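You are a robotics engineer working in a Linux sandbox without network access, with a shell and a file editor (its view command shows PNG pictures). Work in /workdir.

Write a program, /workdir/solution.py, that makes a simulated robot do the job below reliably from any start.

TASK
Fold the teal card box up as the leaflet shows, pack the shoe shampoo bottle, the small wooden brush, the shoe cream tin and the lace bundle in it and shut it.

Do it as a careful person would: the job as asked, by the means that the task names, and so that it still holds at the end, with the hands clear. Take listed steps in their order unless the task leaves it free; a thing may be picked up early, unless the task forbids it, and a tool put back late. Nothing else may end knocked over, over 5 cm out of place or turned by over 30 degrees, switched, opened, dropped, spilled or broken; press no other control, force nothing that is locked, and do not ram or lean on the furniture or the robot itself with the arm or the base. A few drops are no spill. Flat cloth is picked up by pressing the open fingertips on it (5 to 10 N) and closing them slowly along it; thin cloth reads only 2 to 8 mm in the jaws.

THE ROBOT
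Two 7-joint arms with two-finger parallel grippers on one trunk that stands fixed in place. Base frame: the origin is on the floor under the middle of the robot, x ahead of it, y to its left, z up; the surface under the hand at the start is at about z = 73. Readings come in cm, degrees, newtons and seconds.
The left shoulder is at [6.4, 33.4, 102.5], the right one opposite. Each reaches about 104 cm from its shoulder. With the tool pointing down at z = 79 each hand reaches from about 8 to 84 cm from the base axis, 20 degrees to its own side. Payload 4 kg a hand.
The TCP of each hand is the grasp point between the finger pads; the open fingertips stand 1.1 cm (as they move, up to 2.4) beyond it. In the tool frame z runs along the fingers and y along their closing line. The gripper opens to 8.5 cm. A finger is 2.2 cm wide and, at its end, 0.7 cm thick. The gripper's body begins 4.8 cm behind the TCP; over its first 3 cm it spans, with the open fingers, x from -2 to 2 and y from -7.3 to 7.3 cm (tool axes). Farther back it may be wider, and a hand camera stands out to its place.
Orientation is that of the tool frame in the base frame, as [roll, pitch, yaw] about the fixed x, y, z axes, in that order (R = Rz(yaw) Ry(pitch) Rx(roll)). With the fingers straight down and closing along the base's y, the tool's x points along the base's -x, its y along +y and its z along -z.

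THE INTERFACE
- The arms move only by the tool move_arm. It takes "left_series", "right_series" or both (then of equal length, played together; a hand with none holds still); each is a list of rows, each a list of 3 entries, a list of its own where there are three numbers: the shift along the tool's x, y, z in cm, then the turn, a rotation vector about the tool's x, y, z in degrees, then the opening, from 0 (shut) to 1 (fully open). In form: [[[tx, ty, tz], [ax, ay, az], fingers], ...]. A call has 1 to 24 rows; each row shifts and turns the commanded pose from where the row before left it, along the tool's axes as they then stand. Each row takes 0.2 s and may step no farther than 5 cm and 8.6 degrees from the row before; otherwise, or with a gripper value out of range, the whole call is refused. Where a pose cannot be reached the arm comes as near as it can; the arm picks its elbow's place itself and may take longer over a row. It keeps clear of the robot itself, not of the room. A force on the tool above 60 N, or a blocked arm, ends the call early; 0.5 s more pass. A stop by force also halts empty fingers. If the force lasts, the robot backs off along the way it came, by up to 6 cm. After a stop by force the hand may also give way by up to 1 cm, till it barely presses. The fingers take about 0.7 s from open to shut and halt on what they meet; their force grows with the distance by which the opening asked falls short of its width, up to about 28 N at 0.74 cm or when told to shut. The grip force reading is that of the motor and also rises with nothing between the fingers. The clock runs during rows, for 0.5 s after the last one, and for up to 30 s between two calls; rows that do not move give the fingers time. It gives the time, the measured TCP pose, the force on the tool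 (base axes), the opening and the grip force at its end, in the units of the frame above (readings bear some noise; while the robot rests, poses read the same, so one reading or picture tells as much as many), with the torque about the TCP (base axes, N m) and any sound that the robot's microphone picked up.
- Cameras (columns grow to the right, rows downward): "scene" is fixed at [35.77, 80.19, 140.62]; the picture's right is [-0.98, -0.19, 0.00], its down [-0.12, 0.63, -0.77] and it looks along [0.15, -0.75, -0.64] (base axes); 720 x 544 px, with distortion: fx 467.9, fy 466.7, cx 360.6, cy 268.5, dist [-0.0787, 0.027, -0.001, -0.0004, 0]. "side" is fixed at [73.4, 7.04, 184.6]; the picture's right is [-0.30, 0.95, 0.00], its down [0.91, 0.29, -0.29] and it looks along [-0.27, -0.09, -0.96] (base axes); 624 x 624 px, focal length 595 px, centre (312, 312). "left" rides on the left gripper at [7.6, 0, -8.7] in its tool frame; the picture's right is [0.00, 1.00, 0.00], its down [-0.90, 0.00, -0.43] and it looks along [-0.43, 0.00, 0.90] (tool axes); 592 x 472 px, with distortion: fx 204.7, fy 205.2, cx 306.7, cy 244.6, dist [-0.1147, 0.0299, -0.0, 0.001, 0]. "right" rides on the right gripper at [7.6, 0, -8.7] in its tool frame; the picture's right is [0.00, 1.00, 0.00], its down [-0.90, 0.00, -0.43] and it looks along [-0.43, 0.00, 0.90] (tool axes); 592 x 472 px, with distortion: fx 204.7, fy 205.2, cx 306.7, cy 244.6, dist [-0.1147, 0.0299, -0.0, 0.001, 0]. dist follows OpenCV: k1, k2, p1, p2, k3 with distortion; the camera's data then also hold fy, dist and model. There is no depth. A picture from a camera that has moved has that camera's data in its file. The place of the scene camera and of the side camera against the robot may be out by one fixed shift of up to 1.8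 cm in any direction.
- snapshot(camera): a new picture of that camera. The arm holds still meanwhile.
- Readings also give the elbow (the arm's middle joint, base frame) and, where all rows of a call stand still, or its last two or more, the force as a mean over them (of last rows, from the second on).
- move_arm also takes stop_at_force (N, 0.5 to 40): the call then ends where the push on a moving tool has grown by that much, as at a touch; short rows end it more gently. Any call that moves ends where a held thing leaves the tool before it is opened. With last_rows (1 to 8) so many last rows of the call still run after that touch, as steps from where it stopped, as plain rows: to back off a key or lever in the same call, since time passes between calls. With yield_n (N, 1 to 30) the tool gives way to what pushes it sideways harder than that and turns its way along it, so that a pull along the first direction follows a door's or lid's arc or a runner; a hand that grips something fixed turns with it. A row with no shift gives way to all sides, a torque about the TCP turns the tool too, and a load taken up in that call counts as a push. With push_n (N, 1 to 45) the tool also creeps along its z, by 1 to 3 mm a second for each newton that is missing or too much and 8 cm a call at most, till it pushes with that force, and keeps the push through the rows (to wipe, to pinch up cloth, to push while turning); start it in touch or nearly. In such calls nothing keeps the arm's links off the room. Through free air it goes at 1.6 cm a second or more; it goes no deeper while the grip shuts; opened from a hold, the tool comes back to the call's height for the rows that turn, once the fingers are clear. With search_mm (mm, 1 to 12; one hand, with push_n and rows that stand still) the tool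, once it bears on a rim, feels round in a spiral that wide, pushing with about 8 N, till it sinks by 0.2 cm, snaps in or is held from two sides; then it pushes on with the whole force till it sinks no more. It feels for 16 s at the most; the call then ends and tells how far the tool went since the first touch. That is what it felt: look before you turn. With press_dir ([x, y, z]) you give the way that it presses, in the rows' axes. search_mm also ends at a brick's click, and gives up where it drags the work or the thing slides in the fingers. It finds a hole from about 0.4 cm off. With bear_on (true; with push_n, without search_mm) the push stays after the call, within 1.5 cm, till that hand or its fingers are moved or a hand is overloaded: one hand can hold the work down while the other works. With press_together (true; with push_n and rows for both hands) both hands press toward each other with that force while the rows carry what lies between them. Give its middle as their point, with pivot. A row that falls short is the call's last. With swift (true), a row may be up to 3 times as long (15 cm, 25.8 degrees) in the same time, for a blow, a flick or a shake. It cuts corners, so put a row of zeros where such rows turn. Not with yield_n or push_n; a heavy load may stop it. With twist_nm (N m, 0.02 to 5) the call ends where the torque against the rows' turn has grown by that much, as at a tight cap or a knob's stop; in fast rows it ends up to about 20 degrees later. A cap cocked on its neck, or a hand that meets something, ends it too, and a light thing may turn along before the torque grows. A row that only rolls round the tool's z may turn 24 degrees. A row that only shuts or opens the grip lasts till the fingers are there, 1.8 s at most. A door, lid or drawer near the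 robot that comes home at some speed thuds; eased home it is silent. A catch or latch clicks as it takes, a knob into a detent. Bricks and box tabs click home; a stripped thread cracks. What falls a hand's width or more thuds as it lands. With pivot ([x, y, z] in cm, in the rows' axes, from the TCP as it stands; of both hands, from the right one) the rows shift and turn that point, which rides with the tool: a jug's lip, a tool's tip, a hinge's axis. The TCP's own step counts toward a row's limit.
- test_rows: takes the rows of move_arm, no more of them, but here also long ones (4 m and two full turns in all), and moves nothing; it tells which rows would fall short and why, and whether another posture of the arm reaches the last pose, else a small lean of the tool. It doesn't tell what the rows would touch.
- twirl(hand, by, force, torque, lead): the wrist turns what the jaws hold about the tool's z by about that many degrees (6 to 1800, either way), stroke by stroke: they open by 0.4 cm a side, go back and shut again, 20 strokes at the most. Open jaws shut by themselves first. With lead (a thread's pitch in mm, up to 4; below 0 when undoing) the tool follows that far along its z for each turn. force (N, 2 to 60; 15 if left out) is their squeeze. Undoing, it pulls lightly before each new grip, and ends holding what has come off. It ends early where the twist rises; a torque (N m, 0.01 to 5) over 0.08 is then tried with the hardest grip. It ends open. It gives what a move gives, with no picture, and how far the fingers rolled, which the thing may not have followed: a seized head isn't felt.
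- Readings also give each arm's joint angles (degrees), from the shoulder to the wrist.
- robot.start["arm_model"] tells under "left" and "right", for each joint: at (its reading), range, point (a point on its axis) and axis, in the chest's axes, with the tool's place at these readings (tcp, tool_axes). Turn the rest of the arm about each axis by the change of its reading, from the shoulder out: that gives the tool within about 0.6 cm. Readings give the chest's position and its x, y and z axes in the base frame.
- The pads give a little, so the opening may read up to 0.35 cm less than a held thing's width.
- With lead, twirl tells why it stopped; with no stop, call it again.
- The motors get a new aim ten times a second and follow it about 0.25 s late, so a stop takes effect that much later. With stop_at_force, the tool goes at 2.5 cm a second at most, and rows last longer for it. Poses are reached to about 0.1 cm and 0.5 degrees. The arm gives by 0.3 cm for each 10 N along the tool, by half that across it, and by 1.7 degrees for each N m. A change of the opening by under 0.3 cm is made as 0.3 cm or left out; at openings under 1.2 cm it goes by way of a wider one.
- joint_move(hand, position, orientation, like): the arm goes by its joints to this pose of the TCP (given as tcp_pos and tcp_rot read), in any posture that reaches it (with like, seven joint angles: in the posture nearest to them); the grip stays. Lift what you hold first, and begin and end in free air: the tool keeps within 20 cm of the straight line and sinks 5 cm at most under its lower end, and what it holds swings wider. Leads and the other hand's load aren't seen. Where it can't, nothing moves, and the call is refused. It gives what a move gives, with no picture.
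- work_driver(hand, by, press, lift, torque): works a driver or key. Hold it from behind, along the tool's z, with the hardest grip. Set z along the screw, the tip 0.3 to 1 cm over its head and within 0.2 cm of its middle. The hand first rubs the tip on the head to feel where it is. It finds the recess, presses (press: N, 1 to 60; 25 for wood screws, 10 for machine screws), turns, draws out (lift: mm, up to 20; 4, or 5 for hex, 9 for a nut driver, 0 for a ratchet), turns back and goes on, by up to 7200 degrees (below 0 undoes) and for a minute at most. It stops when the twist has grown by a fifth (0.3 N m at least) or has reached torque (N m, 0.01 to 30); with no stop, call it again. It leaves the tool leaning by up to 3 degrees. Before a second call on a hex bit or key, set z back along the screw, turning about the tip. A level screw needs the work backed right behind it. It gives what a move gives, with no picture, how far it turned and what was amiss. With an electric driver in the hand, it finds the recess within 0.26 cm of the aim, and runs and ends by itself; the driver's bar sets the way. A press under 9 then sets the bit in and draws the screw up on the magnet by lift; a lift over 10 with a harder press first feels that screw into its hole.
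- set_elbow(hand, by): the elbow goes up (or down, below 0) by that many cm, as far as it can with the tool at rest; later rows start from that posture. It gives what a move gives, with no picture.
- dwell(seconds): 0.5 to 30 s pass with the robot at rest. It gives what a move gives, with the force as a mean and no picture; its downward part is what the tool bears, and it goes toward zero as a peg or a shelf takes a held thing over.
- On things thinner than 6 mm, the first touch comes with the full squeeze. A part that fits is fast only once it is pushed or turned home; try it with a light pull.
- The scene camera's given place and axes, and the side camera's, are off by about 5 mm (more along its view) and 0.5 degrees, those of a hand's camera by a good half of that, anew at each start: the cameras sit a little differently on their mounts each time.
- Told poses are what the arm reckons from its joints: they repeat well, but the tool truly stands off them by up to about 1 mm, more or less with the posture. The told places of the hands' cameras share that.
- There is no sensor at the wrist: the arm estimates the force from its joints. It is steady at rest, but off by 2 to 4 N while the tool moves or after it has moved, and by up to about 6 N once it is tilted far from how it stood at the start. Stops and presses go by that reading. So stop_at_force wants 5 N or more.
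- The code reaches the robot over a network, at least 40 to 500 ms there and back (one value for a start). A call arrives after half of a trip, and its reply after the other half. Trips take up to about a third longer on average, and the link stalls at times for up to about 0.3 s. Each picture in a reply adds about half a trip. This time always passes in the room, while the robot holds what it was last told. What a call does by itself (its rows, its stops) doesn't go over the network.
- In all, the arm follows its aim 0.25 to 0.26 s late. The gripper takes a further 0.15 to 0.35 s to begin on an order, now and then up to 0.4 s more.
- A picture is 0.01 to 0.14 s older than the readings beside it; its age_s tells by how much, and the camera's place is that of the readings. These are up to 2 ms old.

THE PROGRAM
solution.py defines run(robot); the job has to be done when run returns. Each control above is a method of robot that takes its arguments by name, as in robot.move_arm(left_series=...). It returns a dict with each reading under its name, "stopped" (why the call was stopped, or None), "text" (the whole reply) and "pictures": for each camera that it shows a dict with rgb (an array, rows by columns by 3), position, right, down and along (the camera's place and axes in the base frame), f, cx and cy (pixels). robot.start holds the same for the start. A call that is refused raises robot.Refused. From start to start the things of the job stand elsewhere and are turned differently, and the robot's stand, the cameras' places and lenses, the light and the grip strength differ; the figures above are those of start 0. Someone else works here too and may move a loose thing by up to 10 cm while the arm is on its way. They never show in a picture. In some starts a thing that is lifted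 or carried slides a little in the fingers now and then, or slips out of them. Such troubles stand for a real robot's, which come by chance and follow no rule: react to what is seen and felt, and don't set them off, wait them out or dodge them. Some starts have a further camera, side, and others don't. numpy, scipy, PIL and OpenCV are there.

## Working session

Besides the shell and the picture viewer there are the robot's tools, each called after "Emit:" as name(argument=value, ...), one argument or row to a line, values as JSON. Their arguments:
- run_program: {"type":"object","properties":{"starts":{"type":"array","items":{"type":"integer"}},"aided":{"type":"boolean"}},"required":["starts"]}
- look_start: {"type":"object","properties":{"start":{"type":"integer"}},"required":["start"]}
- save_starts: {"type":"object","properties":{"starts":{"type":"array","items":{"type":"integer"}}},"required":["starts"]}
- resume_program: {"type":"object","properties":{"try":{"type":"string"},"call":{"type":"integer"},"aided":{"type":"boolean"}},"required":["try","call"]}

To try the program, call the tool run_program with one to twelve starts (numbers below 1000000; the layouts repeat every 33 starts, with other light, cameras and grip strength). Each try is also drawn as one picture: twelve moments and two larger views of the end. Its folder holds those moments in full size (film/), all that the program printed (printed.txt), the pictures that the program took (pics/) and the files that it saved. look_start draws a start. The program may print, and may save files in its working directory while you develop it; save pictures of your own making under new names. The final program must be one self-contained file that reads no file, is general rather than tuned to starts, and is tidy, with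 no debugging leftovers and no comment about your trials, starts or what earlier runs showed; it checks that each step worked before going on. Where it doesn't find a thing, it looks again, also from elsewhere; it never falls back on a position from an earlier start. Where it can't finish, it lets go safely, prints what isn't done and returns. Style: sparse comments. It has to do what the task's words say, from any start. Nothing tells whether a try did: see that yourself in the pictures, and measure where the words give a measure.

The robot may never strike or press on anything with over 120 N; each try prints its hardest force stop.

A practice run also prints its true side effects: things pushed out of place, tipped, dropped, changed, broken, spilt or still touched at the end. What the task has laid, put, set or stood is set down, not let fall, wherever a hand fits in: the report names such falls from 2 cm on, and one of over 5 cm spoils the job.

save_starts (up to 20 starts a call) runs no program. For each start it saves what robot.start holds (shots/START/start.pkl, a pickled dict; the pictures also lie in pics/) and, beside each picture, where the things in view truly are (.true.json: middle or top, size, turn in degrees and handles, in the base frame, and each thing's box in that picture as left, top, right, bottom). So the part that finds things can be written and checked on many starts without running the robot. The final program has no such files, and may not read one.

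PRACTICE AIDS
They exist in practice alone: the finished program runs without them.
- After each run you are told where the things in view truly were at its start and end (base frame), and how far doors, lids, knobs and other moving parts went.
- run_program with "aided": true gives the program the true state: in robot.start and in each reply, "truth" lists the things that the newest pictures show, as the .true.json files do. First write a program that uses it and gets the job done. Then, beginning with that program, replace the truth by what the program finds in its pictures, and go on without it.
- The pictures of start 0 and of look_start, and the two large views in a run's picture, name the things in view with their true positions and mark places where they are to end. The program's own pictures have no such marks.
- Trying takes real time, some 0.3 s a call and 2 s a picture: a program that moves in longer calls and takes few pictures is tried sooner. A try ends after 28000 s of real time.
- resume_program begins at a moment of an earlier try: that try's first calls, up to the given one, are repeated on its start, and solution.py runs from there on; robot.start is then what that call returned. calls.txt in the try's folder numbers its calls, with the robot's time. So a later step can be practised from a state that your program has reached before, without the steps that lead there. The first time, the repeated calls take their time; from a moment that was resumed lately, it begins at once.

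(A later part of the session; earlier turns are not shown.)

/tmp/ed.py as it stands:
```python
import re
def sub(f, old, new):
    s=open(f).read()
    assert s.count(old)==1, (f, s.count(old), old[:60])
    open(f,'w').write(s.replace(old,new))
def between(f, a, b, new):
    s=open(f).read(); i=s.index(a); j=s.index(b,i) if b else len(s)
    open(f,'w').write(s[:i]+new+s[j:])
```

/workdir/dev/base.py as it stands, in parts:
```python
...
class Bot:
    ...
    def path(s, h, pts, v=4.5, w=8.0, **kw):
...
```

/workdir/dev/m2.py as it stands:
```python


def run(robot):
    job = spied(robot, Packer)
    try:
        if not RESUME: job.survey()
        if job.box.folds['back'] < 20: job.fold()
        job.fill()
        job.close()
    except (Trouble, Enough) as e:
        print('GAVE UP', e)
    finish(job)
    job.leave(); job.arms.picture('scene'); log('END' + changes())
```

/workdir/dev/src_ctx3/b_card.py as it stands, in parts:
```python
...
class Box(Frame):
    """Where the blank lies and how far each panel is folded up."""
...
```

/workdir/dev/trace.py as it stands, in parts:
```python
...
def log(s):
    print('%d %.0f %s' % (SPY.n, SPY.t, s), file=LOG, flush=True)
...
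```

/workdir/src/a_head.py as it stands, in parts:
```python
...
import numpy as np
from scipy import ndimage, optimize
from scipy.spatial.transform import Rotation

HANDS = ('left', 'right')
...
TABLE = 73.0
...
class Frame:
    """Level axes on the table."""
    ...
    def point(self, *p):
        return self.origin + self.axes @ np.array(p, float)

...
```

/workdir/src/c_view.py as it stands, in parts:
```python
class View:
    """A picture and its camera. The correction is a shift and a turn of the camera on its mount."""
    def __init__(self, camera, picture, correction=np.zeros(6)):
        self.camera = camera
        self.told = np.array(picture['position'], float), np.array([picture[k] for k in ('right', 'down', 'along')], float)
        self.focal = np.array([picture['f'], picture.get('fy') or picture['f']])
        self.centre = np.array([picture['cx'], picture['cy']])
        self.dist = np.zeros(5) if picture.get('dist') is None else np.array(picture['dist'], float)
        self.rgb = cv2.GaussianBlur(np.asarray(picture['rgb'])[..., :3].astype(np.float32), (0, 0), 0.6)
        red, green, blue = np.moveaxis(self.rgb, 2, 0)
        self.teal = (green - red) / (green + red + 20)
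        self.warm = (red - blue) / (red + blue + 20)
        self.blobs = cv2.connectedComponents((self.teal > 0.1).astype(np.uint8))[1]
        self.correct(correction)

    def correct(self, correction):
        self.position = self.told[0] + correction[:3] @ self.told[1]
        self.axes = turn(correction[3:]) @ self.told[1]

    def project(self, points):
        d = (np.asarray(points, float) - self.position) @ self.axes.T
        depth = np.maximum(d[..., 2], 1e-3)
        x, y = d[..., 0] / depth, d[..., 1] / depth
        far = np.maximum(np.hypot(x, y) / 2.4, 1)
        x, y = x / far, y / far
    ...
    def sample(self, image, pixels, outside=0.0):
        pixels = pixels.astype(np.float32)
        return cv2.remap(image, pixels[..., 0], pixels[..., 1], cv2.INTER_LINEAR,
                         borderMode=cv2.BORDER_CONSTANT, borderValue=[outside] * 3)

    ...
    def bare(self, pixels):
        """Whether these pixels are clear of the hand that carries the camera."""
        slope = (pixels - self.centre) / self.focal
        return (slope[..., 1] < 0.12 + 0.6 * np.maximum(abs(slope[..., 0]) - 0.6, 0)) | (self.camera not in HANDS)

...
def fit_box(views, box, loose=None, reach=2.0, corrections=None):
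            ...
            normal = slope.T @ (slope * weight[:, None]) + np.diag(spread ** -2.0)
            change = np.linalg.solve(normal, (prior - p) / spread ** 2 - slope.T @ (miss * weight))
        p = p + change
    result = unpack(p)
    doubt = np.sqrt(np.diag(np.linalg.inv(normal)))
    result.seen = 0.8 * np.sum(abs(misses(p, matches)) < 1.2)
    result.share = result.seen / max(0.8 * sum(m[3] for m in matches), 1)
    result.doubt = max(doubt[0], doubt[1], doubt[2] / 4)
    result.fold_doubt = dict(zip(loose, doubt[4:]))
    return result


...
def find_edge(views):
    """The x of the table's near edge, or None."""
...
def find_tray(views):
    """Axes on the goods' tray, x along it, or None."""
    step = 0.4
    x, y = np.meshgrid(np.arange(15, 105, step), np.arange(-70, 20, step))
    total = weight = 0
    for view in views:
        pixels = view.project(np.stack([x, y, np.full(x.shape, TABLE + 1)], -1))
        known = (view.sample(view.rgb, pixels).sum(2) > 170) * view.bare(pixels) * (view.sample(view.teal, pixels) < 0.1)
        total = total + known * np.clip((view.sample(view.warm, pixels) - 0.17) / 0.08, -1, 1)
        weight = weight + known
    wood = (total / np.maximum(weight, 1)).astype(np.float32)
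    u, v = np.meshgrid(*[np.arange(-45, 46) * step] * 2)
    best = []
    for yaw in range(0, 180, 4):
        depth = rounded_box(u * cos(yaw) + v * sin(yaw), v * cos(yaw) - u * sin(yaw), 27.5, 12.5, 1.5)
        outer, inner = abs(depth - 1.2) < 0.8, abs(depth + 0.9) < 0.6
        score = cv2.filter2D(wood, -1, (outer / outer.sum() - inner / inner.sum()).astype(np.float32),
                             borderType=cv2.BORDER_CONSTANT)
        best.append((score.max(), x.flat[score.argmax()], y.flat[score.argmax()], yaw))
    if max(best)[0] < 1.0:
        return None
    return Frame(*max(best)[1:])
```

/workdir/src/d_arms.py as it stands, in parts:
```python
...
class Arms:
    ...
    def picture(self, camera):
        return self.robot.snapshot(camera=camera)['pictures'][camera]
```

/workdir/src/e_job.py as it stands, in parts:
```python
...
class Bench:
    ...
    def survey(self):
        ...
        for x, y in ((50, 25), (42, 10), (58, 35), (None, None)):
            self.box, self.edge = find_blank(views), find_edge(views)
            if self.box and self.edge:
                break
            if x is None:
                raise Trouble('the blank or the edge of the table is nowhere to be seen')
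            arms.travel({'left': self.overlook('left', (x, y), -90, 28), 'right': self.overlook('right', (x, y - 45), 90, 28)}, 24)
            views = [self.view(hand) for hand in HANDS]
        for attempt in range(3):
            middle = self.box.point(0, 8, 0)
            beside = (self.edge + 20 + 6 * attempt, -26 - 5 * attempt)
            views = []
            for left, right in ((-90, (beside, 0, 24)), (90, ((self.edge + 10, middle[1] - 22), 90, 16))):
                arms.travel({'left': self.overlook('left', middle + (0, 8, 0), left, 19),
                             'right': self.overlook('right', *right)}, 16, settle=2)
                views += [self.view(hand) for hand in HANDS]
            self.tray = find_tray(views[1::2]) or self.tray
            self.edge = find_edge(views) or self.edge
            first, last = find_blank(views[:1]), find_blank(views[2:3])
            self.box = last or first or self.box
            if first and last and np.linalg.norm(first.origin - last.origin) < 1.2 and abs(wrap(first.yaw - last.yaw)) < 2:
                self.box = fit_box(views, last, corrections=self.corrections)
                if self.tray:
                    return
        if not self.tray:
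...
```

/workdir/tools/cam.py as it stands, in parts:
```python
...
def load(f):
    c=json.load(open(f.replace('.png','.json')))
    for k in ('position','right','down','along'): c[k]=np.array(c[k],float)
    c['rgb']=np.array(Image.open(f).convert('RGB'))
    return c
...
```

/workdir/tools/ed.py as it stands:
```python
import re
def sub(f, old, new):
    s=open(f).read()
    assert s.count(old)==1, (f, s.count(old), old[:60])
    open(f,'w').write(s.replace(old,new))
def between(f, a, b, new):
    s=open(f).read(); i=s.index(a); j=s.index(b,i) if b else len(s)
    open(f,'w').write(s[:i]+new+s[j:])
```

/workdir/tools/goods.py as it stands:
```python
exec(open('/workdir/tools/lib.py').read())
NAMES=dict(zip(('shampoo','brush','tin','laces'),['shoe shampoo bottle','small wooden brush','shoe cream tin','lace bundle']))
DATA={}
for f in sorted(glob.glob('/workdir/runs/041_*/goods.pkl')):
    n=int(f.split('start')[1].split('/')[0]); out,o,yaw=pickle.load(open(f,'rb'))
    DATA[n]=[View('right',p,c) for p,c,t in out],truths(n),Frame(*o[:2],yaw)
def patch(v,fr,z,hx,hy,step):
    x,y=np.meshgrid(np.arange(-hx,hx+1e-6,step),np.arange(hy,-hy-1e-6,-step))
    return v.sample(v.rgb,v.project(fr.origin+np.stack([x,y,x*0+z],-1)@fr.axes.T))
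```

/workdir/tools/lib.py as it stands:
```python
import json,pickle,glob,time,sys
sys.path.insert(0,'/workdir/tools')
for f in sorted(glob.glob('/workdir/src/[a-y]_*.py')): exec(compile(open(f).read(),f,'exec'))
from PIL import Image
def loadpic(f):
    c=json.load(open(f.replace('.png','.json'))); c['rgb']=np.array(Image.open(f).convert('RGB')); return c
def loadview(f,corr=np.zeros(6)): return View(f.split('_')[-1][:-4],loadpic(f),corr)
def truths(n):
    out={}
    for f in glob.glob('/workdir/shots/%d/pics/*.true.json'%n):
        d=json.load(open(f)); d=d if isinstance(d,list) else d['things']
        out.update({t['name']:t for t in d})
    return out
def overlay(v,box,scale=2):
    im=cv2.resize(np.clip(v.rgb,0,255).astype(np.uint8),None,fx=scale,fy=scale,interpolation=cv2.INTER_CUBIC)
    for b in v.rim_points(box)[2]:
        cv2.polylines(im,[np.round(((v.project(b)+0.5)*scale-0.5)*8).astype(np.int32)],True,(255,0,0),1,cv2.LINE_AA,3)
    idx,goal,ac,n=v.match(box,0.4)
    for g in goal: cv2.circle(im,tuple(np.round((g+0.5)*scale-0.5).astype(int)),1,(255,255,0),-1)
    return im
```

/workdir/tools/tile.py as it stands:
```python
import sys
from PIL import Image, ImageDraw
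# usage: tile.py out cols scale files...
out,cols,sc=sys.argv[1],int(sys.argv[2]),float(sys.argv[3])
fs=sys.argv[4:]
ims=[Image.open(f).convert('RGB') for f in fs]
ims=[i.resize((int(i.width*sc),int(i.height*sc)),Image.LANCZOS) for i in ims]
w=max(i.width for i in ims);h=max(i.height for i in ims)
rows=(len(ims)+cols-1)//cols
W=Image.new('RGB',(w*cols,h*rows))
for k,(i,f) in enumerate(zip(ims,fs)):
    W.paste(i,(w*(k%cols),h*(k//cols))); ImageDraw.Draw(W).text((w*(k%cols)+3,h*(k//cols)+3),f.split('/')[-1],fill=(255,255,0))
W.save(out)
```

View /tmp/t.png

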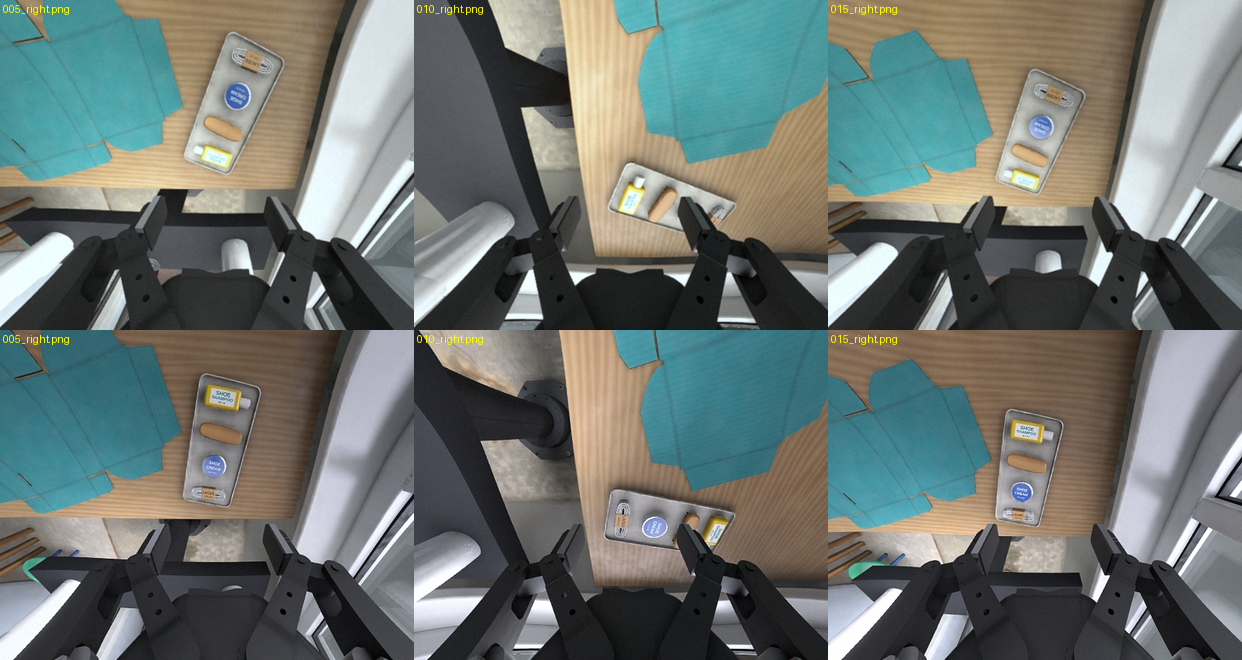

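Emit:
save_starts(
  starts=[101,102,103,104,105,106,107,108,109,110,111,112,113,114,115,116,117,118,119,120],
)

```text
shots/101: start.pkl, pics/000_scene.true.json, pics/000_right.true.json, pics/000_left.true.json, pics/000_side.true.json
shots/102: start.pkl, pics/000_scene.true.json, pics/000_right.true.json, pics/000_left.true.json, pics/000_side.true.json
shots/103: start.pkl, pics/000_scene.true.json, pics/000_right.true.json, pics/000_left.true.json, pics/000_side.true.json
shots/104: start.pkl, pics/000_scene.true.json, pics/000_right.true.json, pics/000_left.true.json, pics/000_side.true.json
shots/105: start.pkl, pics/000_scene.true.json, pics/000_right.true.json, pics/000_left.true.json, pics/000_side.true.json
shots/106: start.pkl, pics/000_scene.true.json, pics/000_right.true.json, pics/000_left.true.json, pics/000_side.true.json
shots/107: start.pkl, pics/000_scene.true.json, pics/000_right.true.json, pics/000_left.true.json, pics/000_side.true.json
shots/108: start.pkl, pics/000_scene.true.json, pics/000_right.true.json, pics/000_left.true.json, pics/000_side.true.json
shots/109: start.pkl, pics/000_scene.true.json, pics/000_right.true.json, pics/000_left.true.json, pics/000_side.true.json
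shots/110: start.pkl, pics/000_scene.true.json, pics/000_right.true.json, pics/000_left.true.json, pics/000_side.true.json
shots/111: start.pkl, pics/000_scene.true.json, pics/000_right.true.json, pics/000_left.true.json, pics/000_side.true.json
shots/112: start.pkl, pics/000_scene.true.json, pics/000_right.true.json, pics/000_left.true.json, pics/000_side.true.json
shots/113: start.pkl, pics/000_scene.true.json, pics/000_right.true.json, pics/000_left.true.json, pics/000_side.true.json
shots/114: start.pkl, pics/000_scene.true.json, pics/000_right.true.json, pics/000_left.true.json, pics/000_side.true.json
shots/115: start.pkl, pics/000_scene.true.json, pics/000_right.true.json, pics/000_left.true.json, pics/000_side.true.json
shots/116: start.pkl, pics/000_scene.true.json, pics/000_right.true.json, pics/000_left.true.json, pics/000_side.true.json
shots/117: start.pkl, pics/000_scene.true.json, pics/000_right.true.json, pics/000_left.true.json, pics/000_side.true.json
shots/118: start.pkl, pics/000_scene.true.json, pics/000_right.true.json, pics/000_left.true.json, pics/000_side.true.json
shots/119: start.pkl, pics/000_scene.true.json, pics/000_right.true.json, pics/000_left.true.json, pics/000_side.true.json
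shots/120: start.pkl, pics/000_scene.true.json, pics/000_right.true.json, pics/000_left.true.json, pics/000_side.true.json
```

```bash
cd /workdir; sed -n 45,150p src/c_view.py; ls shots | tr '\n' ' '; cat tools/goodtest.py
```

```text
            rims.append(panel.rim @ axes.T + shift)
            outs.append(panel.out @ axes.T)
            borders.append(panel.border @ axes.T + shift)
        return np.vstack(rims), np.vstack(outs), borders

    def silhouette(self, borders):
        mask = np.zeros(self.teal.shape, np.uint8)
        for border in borders:
            cv2.fillPoly(mask, [np.round(self.project(border) * 8).astype(np.int32)], 1, shift=3)
        return mask

    def bare(self, pixels):
        """Whether these pixels are clear of the hand that carries the camera."""
        slope = (pixels - self.centre) / self.focal
        return (slope[..., 1] < 0.12 + 0.6 * np.maximum(abs(slope[..., 0]) - 0.6, 0)) | (self.camera not in HANDS)

    def match(self, box, reach):
        """Pairs the model's outline with the teal outline in the picture, up to reach (cm) away."""
        rims, outs, borders = self.rim_points(box)
        mask = self.silhouette(borders)
        pixels = self.project(rims)
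        normals = np.vstack([axes[:, 2] + 0 * PANELS[name].rim for name, (axes, _) in box.placed().items()])
        along = self.project(rims + np.cross(normals, outs) * 0.1) - pixels
        across = along[:, ::-1] * [1, -1] / np.maximum(np.linalg.norm(along, axis=1, keepdims=True), 1e-9)
        across *= np.sign(np.sum(across * (self.project(rims + outs * 0.1) - pixels), 1, keepdims=True))
        probe = pixels[:, None] + across[:, None] * np.array([2.5, 4.5])[:, None]
        index = np.flatnonzero(self.sample(mask.astype(np.float32), probe, 1.0).max(1) < 0.3)
        if not len(index):
            return index, pixels[index], across[index], 0
        pixels, across = pixels[index], across[index]
        scale = self.focal[0] / np.linalg.norm(rims[index] - self.position, axis=1)
        limit = np.clip(reach * scale, 2, 40)
        steps = np.arange(-limit.max() - 2, limit.max() + 2.1, 0.5)
        line = pixels[:, None] + across[:, None] * steps[:, None]
        teal = self.sample(self.teal, line, np.nan)
        light = self.sample(self.rgb, line).sum(2)
        inner, outer = teal[:, :-8], teal[:, 8:]
        fall = np.nan_to_num(teal[:, 2:-6] - teal[:, 6:-2])
        steps = steps[4:-4]
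        good = (inner > 0.1) & (outer < 0.06) & (light[:, 8:] > 0.45 * light[:, :-8]) & (abs(steps) <= limit[:, None])
        good[:, 1:-1] &= (fall[:, 1:-1] >= fall[:, :-2]) & (fall[:, 1:-1] >= fall[:, 2:]) & (fall[:, 1:-1] > 0.05)
        good[:, [0, -1]] = False
        rows = np.flatnonzero(good.any(1))
        best = np.where(good, abs(steps), np.inf).argmin(1)[rows]
        a, b, c = (fall[rows, best + k] for k in (-1, 0, 1))
        offset = steps[best] + 0.25 * (a - c) / np.minimum(a - 2 * b + c, -1e-6)
        return index[rows], pixels[rows] + across[rows] * offset[:, None], across[rows], len(index)


def search_box(views, box, shift, swing):
    """Tries places within shift (cm) and swing (degrees) for the one that covers most teal and least wood."""
    body = (box.points('inside') - box.origin) @ box.axes
    maps = [np.clip(v.teal / 0.15, 0, 1) - np.clip((v.warm - 0.1) / 0.1, 0, 1) for v in views]
    while True:
        step = max(shift / 8, 0.5)
        grid = np.arange(-shift, shift + 1e-6, step)
        places = box.origin + np.array([(x, y, 0) for x in grid for y in grid])
        best = []
        for yaw in box.yaw + np.linspace(-swing, swing, 2 * math.ceil(swing / step / 2.5) + 1):
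            points = places[:, None] + body @ turn([0, 0, yaw]).T
            score = sum(v.sample(m, v.project(points)).mean(1) for v, m in zip(views, maps))
            best.append((score.max(), *places[score.argmax()][:2], yaw))
        box = box.moved(*max(best)[1:])
        if step <= 1:
            return box
        shift, swing = step * 1.5, min(swing, step * 4)


def fit_box(views, box, loose=None, reach=2.0, corrections=None):
    """Fits the box's place, the folds in loose (name: doubt in degrees) and, if given, the cameras' corrections.

    The result's seen is the length of outline that fits, its doubt the largest uncertainty of its place (both cm).
    """
    loose = loose or {}
    cameras = list(corrections or {})
    prior = np.r_[box.origin[:2], box.yaw, 0.0, [box.folds[n] for n in loose], np.zeros(6 * len(cameras))]
    spread = np.r_[3.0, 3.0, 8.0, 0.1, list(loose.values()), np.tile([0.25, 0.25, 0.5, 0.25, 0.25, 0.25], len(cameras))]

    def unpack(p):
        for view in views:
            if view.camera in cameras:
                corrections[view.camera] = p[4 + len(loose):].reshape(-1, 6)[cameras.index(view.camera)]
                view.correct(corrections[view.camera])
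        return Box(*p[:3], {**box.folds, **dict(zip(loose, p[4:]))})

    def misses(p, matches):
        model = unpack(p)
        return np.concatenate([np.sum((v.project(v.rim_points(model)[0][index]) - goal) * across, 1) + p[3]
                               for v, (index, goal, across, _) in zip(views, matches)])

    p = prior.copy()
    for near in [r for r in (reach, reach, reach * 0.7, reach * 0.5, reach * 0.3) if r > 0.5] + [0.5, 0.4, 0.4]:
        matches = [view.match(unpack(p), near) for view in views]
        miss = misses(p, matches)
        slope = np.stack([(misses(p + d, matches) - miss) / 0.01 for d in np.eye(len(p)) * 0.01], 1)
        change = np.zeros(len(p))
        for width in (near * 6, near * 3, near * 2, near * 2):
            weight = 1 / (1 + ((miss + slope @ change) / width) ** 2) ** 2
            normal = slope.T @ (slope * weight[:, None]) + np.diag(spread ** -2.0)
            change = np.linalg.solve(normal, (prior - p) / spread ** 2 - slope.T @ (miss * weight))
        p = p + change
    result = unpack(p)
    doubt = np.sqrt(np.diag(np.linalg.inv(normal)))
    result.seen = 0.8 * np.sum(abs(misses(p, matches)) < 1.2)
    result.share = result.seen / max(0.8 * sum(m[3] for m in matches), 1)
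    result.doubt = max(doubt[0], doubt[1], doubt[2] / 4)
0 1 10 101 102 103 104 105 106 107 108 109 11 110 111 112 113 114 115 116 117 118 119 12 120 13 14 15 16 17 18 19 2 20 21 22 23 24 25 26 27 28 29 3 30 31 32 4 5 6 7 8 9 exec(open('/workdir/tools/goods.py').read())
t0=time.time()
for g,k in zip(GOODS,('shampoo','brush','laces','tin')):
    R={0:[],1:[]}; F=[]; least=g.least; g.least=-9
    for n,(vs,T,tray) in DATA.items():
        t=T[g.name]; fr=Frame(*t['centre'][:2],t['yaw'])
        if k=='shampoo': fr=fr.at(-1,0,0)
        near=min(vs[1:],key=lambda v:np.linalg.norm(v.position[:2]-fr.origin[:2]))
        for i,v in enumerate((vs[0],near)):
            f=find_good(v,g,tray.origin,24 if i==0 else 14,0.4); R[i].append((*fr.local(f.origin)[:2],wrap(2*(f.yaw-fr.yaw))/2,f.score))
        v=vs[0]; keep=v.rgb.copy()
        m=np.zeros(v.teal.shape,np.uint8); cv2.fillPoly(m,[v.project(np.array([fr.point(a*(g.length/2+.5),b*(g.width/2+.9),1.6) for a,b in ((1,1),(1,-1),(-1,-1),(-1,1))])).astype(np.int32)],1)
        v.rgb[m>0]=v.sample(v.rgb,v.project(tray.point(0,5.3,.4)[None,None]))[0,0]
        F.append(find_good(v,g,tray.origin,30,0.4).score); v.rgb=keep
    for i in R:
        a=np.array(R[i]); print(k,i,'mean',a.mean(0).round(2),'maxabs',abs(a[:,:3]).max(0).round(2),'min score %.2f'%a[:,3].min())
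    print('  false',np.round(F,2))
print(time.time()-t0)
```

```bash
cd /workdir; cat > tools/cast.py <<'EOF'
exec(open('/workdir/tools/lib.py').read())
rows=[]
for n in sorted(int(p.split('/')[-1]) for p in glob.glob('/workdir/shots/*')):
    d=pickle.load(open('/workdir/shots/%d/start.pkl'%n,'rb')); T=truths(n); b=T['teal card box']; box=Box(*b['centre'][:2],b['yaw'])
    for cam in HANDS:
        v=View(cam,d['pictures'][cam])
        x,y=np.meshgrid(np.arange(46,70,.5),np.arange(-42,55,.5)); px=v.project(np.stack([x,y,np.full(x.shape,TABLE)],-1))
        c=v.sample(v.rgb,px)[v.bare(px)&(v.sample(np.ones_like(v.teal),px)>.99)]
        rg=np.log((c[:,0]+1)/(c[:,1]+1)); bg=np.log((c[:,2]+1)/(c[:,1]+1))
        wood=(rg-bg>0.25)&(rg>0.05); teal=rg<-0.25
        f=lambda m:(np.median(rg[m]),np.median(bg[m]),np.median(c[m,1])) if m.sum()>300 else (np.nan,)*3
        im=v.rgb.reshape(-1,3)[::7]
        rows.append((n,cam=='right',*f(wood),*f(teal)))
R=np.array(rows,float); np.set_printoptions(precision=2,suppress=True,linewidth=200)
for k,name in enumerate('wood_rg wood_bg wood_g teal_rg teal_bg teal_g'.split()):
    print(name,np.nanpercentile(R[:,2+k],[0,5,25,50,75,95,100]),np.isfinite(R[:,2+k]).sum())
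ok=np.isfinite(R).all(1); print(np.corrcoef(R[ok,2:].T))
print('diff',np.percentile(R[ok,2]-R[ok,5],[0,50,100]),np.percentile(R[ok,3]-R[ok,6],[0,50,100]))
print(R[np.argsort(R[:,2]-R[:,3])][:5])
for r in ('048_start38','048_start39','046_start15','047_start35'):
    out=[]
    for f in sorted(glob.glob('/workdir/runs/%s/pics/*_right.png'%r))[:9]:
        v=loadview(f); x,y=np.meshgrid(np.arange(46,70,.5),np.arange(-42,55,.5)); px=v.project(np.stack([x,y,np.full(x.shape,TABLE)],-1))
        c=v.sample(v.rgb,px)[v.bare(px)&(v.sample(np.ones_like(v.teal),px)>.99)]
        rg=np.log((c[:,0]+1)/(c[:,1]+1)); bg=np.log((c[:,2]+1)/(c[:,1]+1)); m=(rg-bg>0.25)&(rg>0.05)
        if m.sum()>300: out.append('%.2f,%.2f,%.0f'%(np.median(rg[m]),np.median(bg[m]),np.median(c[m,1])))
    print(r,out)
EOF
python3 tools/cast.py; cat tools/goods.py
```

```text
wood_rg [0.12 0.16 0.18 0.2  0.23 0.27 0.31] 106
wood_bg [-0.44 -0.37 -0.33 -0.29 -0.25 -0.2  -0.18] 106
wood_g [ 84.55 104.12 120.45 132.23 147.23 167.52 204.09] 106
teal_rg [-0.73 -0.72 -0.68 -0.65 -0.63 -0.6  -0.57] 106
teal_bg [-0.12 -0.06 -0.03 -0.01  0.01  0.04  0.06] 106
teal_g [ 96.29 110.28 126.14 140.17 149.18 175.57 196.25] 106
[[ 1.   -0.79 -0.39  0.78 -0.6  -0.26]
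 [-0.79  1.    0.36 -0.46  0.62  0.13]
 [-0.39  0.36  1.    0.11  0.15  0.77]
 [ 0.78 -0.46  0.11  1.   -0.68  0.12]
 [-0.6   0.62  0.15 -0.68  1.    0.16]
 [-0.26  0.13  0.77  0.12  0.16  1.  ]]
diff [0.8  0.86 0.91] [-0.33 -0.3  -0.18]
[[115.     0.     0.12  -0.23 167.42  -0.72   0.01 179.23]
 [103.     0.     0.17  -0.18 147.64  -0.69   0.04 135.21]
 [120.     0.     0.15  -0.2  159.2   -0.68   0.01 156.08]
 [  8.     0.     0.15  -0.21 165.34  -0.67  -0.03 130.18]
 [  2.     0.     0.15  -0.21 137.3   -0.69   0.01 140.37]]
048_start38 ['0.16,-0.29,135', '0.15,-0.27,132', '0.14,-0.25,145', '0.15,-0.26,130', '0.14,-0.26,138', '0.15,-0.27,128', '0.14,-0.25,148']
048_start39 ['0.20,-0.23,109', '0.18,-0.20,111', '0.18,-0.19,129', '0.19,-0.21,122', '0.17,-0.19,136', '0.19,-0.22,117', '0.18,-0.19,133']
046_start15 ['0.24,-0.32,113', '0.24,-0.34,106', '0.24,-0.33,102', '0.23,-0.34,125', '0.24,-0.34,95', '0.24,-0.35,111', '0.25,-0.34,94', '0.24,-0.35,118', '0.24,-0.35,117']
047_start35 ['0.27,-0.30,135', '0.28,-0.31,110', '0.24,-0.25,131', '0.21,-0.18,149', '0.21,-0.19,126', '0.21,-0.18,141', '0.21,-0.18,138', '0.21,-0.18,126', '0.21,-0.18,141']
exec(open('/workdir/tools/lib.py').read())
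NAMES=dict(zip(('shampoo','brush','tin','laces'),['shoe shampoo bottle','small wooden brush','shoe cream tin','lace bundle']))
DATA={}
for f in sorted(glob.glob('/workdir/runs/041_*/goods.pkl')):
    n=int(f.split('start')[1].split('/')[0]); out,o,yaw=pickle.load(open(f,'rb'))
    DATA[n]=[View('right',p,c) for p,c,t in out],truths(n),Frame(*o[:2],yaw)
def patch(v,fr,z,hx,hy,step):
    x,y=np.meshgrid(np.arange(-hx,hx+1e-6,step),np.arange(hy,-hy-1e-6,-step))
    return v.sample(v.rgb,v.project(fr.origin+np.stack([x,y,x*0+z],-1)@fr.axes.T))
```

```bash
cd /workdir; python3 tools/goodtest.py > /tmp/before.txt; python3 - <<'EOF'
exec(open('tools/ed.py').read())
f='src/c_view.py'
sub(f,"""        self.rgb = cv2.GaussianBlur(np.asarray(picture['rgb'])[..., :3].astype(np.float32), (0, 0), 0.6)
""","""        self.correct(correction)
        self.rgb = cv2.GaussianBlur(np.asarray(picture['rgb'])[..., :3].astype(np.float32), (0, 0), 0.6)
        self.rgb *= self.balance()
""")
sub(f,"""astype(np.uint8))[1]
        self.correct(correction)

""","""astype(np.uint8))[1]

    def balance(self):
        \"\"\"Gains that take the colour cast out, by the bare wood in front of the robot.\"\"\"
        x, y = np.meshgrid(np.arange(45, 72, 0.5), np.arange(-45, 55, 0.5))
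        pixels = self.project(np.stack([x, y, np.full(x.shape, TABLE)], -1))
        colours = np.log(self.sample(self.rgb, pixels)[self.bare(pixels)] + 1)
        hues = colours - colours[:, 1:2]
        wood = (hues[:, 0] > 0.02) & (hues[:, 0] - hues[:, 2] > 0.22) & (colours[:, 1] > 3.8)
        return np.exp(np.array([0.21, 0, -0.3]) - np.median(hues[wood], 0)) if wood.sum() > 200 else 1.0

""")
sub(f,"""    if max(best)[0] < 1.0:
        return None
    return Frame(*max(best)[1:])""","""    global TS; TS=max(best)[0]
    if max(best)[0] < 1.0:
        return None
    return Frame(*max(best)[1:])""")
EOF
python3 tools/goodtest.py > /tmp/after.txt; paste -d'\n' /tmp/before.txt /tmp/after.txt | cut -c1-130
cat > tools/traytest.py <<'EOF'
exec(open('/workdir/tools/lib.py').read())
for d in sorted(glob.glob('/workdir/runs/04[1-9]_*')+glob.glob('/workdir/runs/05*')):
    fs=[d+'/pics/%03d_right.png'%k for k in (5,10)]
    import os
    if not all(map(os.path.exists,fs)) or not open(d+'/calls.txt').readline().startswith('1 ') or d.split('/')[-1][:3] in('044','045','046'): continue
    n=int(d.split('start')[1]); t=truths(n%33)['cream goods tray']; vs=[loadview(f) for f in fs]
    f=find_tray(vs); s=TS; e=find_edge(vs)
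    for v in vs: v.warm[cv2.fillPoly(np.zeros(v.warm.shape,np.uint8),[v.project(np.array([Frame(*t['centre'][:2],t['yaw']+90).point(a*15,b*7.5,.6) for a,b in ((1,1),(1,-1),(-1,-1),(-1,1))])).astype(np.int32)],1)>0]=0.25
    find_tray(vs)
    print(n,'score %.2f false %.2f'%(s,TS),f and np.round(f.origin[:2]-t['centre'][:2],1),e and round(e,1))
EOF
python3 tools/traytest.py
```

```text
shampoo 0 mean [ 0.03 -0.11 -0.08  0.4 ] maxabs [0.21 0.29 1.  ] min score 0.19
shampoo 0 mean [ 0.03 -0.11  0.08  0.42] maxabs [0.21 0.29 1.  ] min score 0.18
shampoo 1 mean [ 0.02 -0.04  0.    0.59] maxabs [0.2  0.19 1.  ] min score 0.40
shampoo 1 mean [ 0.03 -0.04  0.    0.6 ] maxabs [0.2  0.19 1.  ] min score 0.42
  false [0.   0.   0.   0.   0.   0.   0.   0.01 0.02 0.   0.   0.  ]
  false [0.   0.   0.   0.   0.   0.   0.   0.01 0.   0.   0.   0.  ]
brush 0 mean [ 0.06 -0.05 -0.25  0.96] maxabs [0.21 0.15 1.  ] min score 0.83
brush 0 mean [ 0.06 -0.05 -0.25  0.96] maxabs [0.21 0.15 1.  ] min score 0.84
brush 1 mean [ 0.04  0.02 -0.08  0.95] maxabs [0.24 0.19 1.  ] min score 0.87
brush 1 mean [ 0.04  0.02 -0.08  0.95] maxabs [0.24 0.19 1.  ] min score 0.85
  false [0.17 0.17 0.17 0.2  0.15 0.18 0.12 0.13 0.2  0.16 0.17 0.2 ]
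  false [0.16 0.16 0.17 0.19 0.15 0.18 0.12 0.2  0.17 0.16 0.17 0.18]
laces 0 mean [ 0.02 -0.07 -0.5   0.43] maxabs [0.21 0.22 3.  ] min score 0.31
laces 0 mean [ 0.02 -0.08 -0.42  0.44] maxabs [0.21 0.22 3.  ] min score 0.31
laces 1 mean [ 0.01 -0.07  0.17  0.51] maxabs [0.21 0.21 1.  ] min score 0.36
laces 1 mean [ 0.01 -0.07  0.17  0.51] maxabs [0.21 0.21 1.  ] min score 0.35
  false [0.1  0.11 0.12 0.1  0.12 0.12 0.09 0.1  0.1  0.09 0.11 0.12]
  false [0.1  0.11 0.12 0.09 0.12 0.12 0.09 0.1  0.09 0.09 0.11 0.12]
tin 0 mean [ 0.04 -0.05  8.67  0.72] maxabs [ 0.18  0.15 84.  ] min score 0.43
tin 0 mean [ 0.04 -0.05 -6.33  0.72] maxabs [ 0.19  0.15 88.  ] min score 0.46
tin 1 mean [  0.04   0.04 -18.08   0.78] maxabs [ 0.17  0.15 89.  ] min score 0.37
tin 1 mean [ 3.000e-02  3.000e-02 -3.242e+01  7.900e-01] maxabs [ 0.18  0.15 89.  ] min score 0.48
  false [0.   0.   0.   0.02 0.   0.   0.   0.   0.   0.01 0.   0.  ]
  false [0.   0.   0.   0.   0.   0.   0.01 0.   0.   0.01 0.   0.  ]
28.890889644622803
30.40818953514099
0 score 1.22 false 0.79 [ 0.4 -0.2] 29.8
11 score 1.37 false 0.65 [0.2 0.1] 34.8
13 score 1.70 false 0.81 [-0.1  0. ] 34.3
2 score 1.72 false 0.50 [0.3 0.4] 44.6Traceback (most recent call last):
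  File "/workdir/tools/traytest.py", line 6, in <module>
    n=int(d.split('start')[1]); t=truths(n%33)['cream goods tray']; vs=[loadview(f) for f in fs]
                                  ~~~~~~~~~~~~^^^^^^^^^^^^^^^^^^^^
KeyError: 'cream goods tray'
```

```bash
cd /workdir; sed -i "s/t=truths(n%33)\['cream goods tray'\]; //; s/f=find_tray(vs); s=TS; e=find_edge(vs)/TS=0; f=find_tray(vs); s=TS; e=find_edge(vs); t=truths(n%33).get('cream goods tray') or dict(centre=f.origin,yaw=f.yaw-90)/" tools/traytest.py; python3 tools/traytest.py
```

```text
0 score 1.22 false 0.79 [ 0.4 -0.2] 29.8
11 score 1.37 false 0.65 [0.2 0.1] 34.8
13 score 1.70 false 0.81 [-0.1  0. ] 34.3
2 score 1.72 false 0.50 [0.3 0.4] 44.6
20 score 1.48 false 0.50 [0. 0.] 44.3
23 score 1.55 false 0.70 [-0.1  0. ] 44.6Traceback (most recent call last):
  File "/workdir/tools/traytest.py", line 7, in <module>
    TS=0; f=find_tray(vs); s=TS; e=find_edge(vs); t=truths(n%33).get('cream goods tray') or dict(centre=f.origin,yaw=f.yaw-90)
                                                                                                        ^^^^^^^^
AttributeError: 'NoneType' object has no attribute 'origin'
```

```bash
cd /workdir; cat > tools/traytest.py <<'EOF'
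exec(open('/workdir/tools/lib.py').read())
import os
for d in sorted(glob.glob('/workdir/runs/04[1-9]_*')+glob.glob('/workdir/runs/05*')):
    fs=[d+'/pics/%03d_right.png'%k for k in (5,10)]
    if not all(map(os.path.exists,fs)) or d.split('/')[-1][:3] in('044','045','046'): continue
    n=int(d.split('start')[1]); vs=[loadview(f) for f in fs]
    TS=0; f=find_tray(vs); s=TS; e=find_edge(vs); T=truths(n%33); t=T.get('cream goods tray')
    print(n,'score %.2f'%s,f and np.round(f.origin[:2],1),t and t['centre'][:2],e and round(e,1))
EOF
python3 tools/traytest.py;  python3 tools/tile.py /tmp/t.png 3 0.7 runs/041_start27/pics/0{05,10,15}_right.png runs/048_start60/pics/0{05,10}_right.png runs/041_start0/pics/005_right.png
```

```text
0 score 1.22 [ 48.2 -40. ] [47.8, -39.8] 29.8
11 score 1.37 [ 57.  -30.8] [56.8, -30.9] 34.8
13 score 1.70 [ 52.6 -20. ] [52.7, -20.0] 34.3
2 score 1.72 [ 67.4 -20.8] [67.1, -21.2] 44.6
20 score 1.48 [ 74.2 -27.2] None 44.3
23 score 1.55 [ 70.2 -25.2] [70.3, -25.2] 44.6
27 score 0.82 None None 44.3
3 score 0.96 None [58.6, -30.6] 30.3
30 score 1.47 [ 67.8 -30.4] [68.1, -30.6] 39.4
5 score 1.36 [ 49.4 -29.2] [49.4, -29.1] 29.6
8 score 1.33 [ 70.2 -24.4] [70.8, -25.0] 44.1
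15 score 1.33 [ 49.4 -28.8] [48.9, -28.8] 29.5
3 score 0.98 None [58.6, -30.6] 30.3
15 score 1.32 [ 49.4 -28.8] [48.9, -28.8] 29.5
2 score 1.72 [ 67.4 -20.8] [67.1, -21.2] 44.5
35 score 1.63 [ 67.4 -21.6] [67.1, -21.2] 44.7
41 score 1.42 [ 70.6 -24.8] [70.8, -25.0] 44.6
46 score 1.71 [ 52.6 -20. ] [52.7, -20.0] 34.1
53 score 1.43 [ 74.2 -26.8] None 44.5
37 score 1.56 [ 56.6 -22.4] [56.0, -22.6] 35.1
38 score 1.49 [ 49.4 -29.2] [49.4, -29.1] 29.5
39 score 1.68 [ 58.2 -26.4] [58.4, -26.4] 39.6
40 score 1.38 [ 61.4 -35.2] [61.7, -34.8] 39.2
41 score 1.42 [ 70.6 -24.8] [70.8, -25.0] 44.6
60 score 1.09 [ 79.8 -34.4] None 44.6
```

View /tmp/t.png

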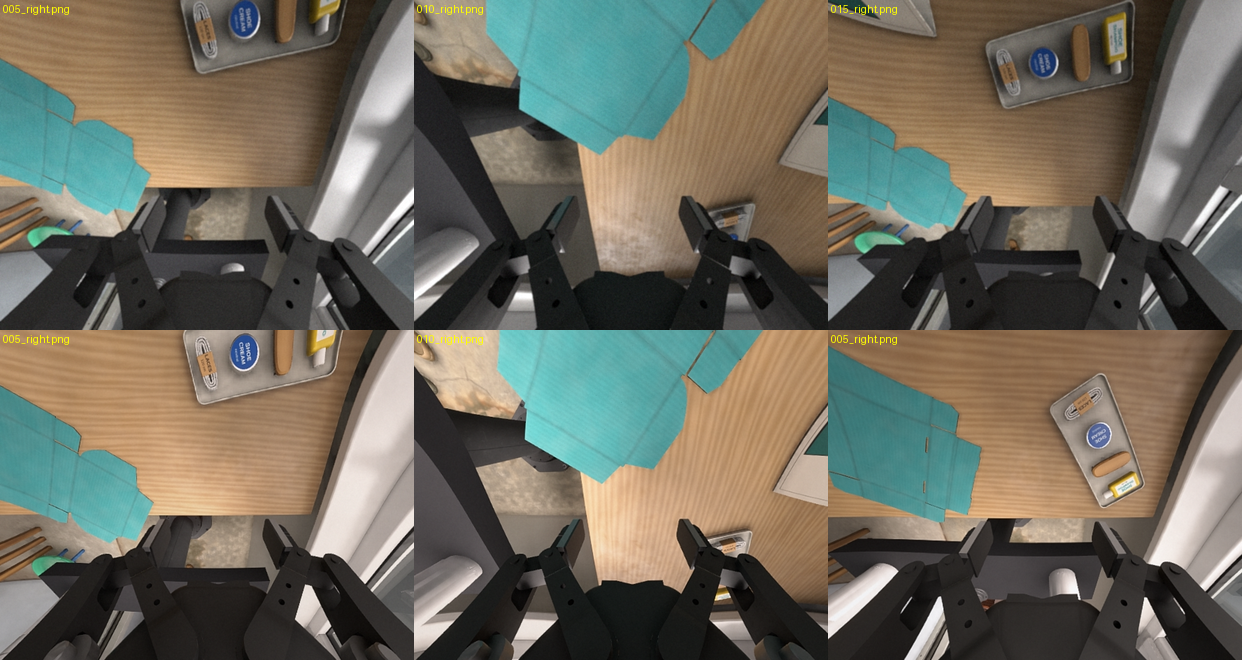

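```bash
cd /workdir; python3 - <<'EOF'
exec(open('tools/ed.py').read())
f='src/c_view.py'
sub(f,"""    global TS; TS=max(best)[0]
    if max(best)[0] < 1.0:
        return None
    return Frame(*max(best)[1:])""","""    return Frame(*max(best)[1:]) if max(best)[0] > 0.95 else None""")
sub(f,"    result.fold_doubt = dict(zip(loose, doubt[4:]))\n","")
f='src/e_job.py'
sub(f,"""        for attempt in range(3):
            middle = self.box.point(0, 8, 0)
            beside = (self.edge + 20 + 6 * attempt, -26 - 5 * attempt)
            views = []
            for left, right in ((-90, (beside, 0, 24)),""","""        for x, y in ((26, -28), (34, -34), (16, -30), (26, -18)):
            middle = self.box.point(0, 8, 0)
            views = []
            for left, right in ((-90, ((self.edge + x, y), 0, 28)),""")
sub(f,"self.tray = find_tray(views[1::2]) or self.tray","self.tray = find_tray(views[1::2]) or find_tray(views[1:2]) or self.tray")
sub('src/a_head.py',"from scipy import ndimage, optimize\n","")
EOF
grep -n "ndimage\|optimize" src/*.py; python3 dev/mk.py dev/m2.py
```

```text
built
```

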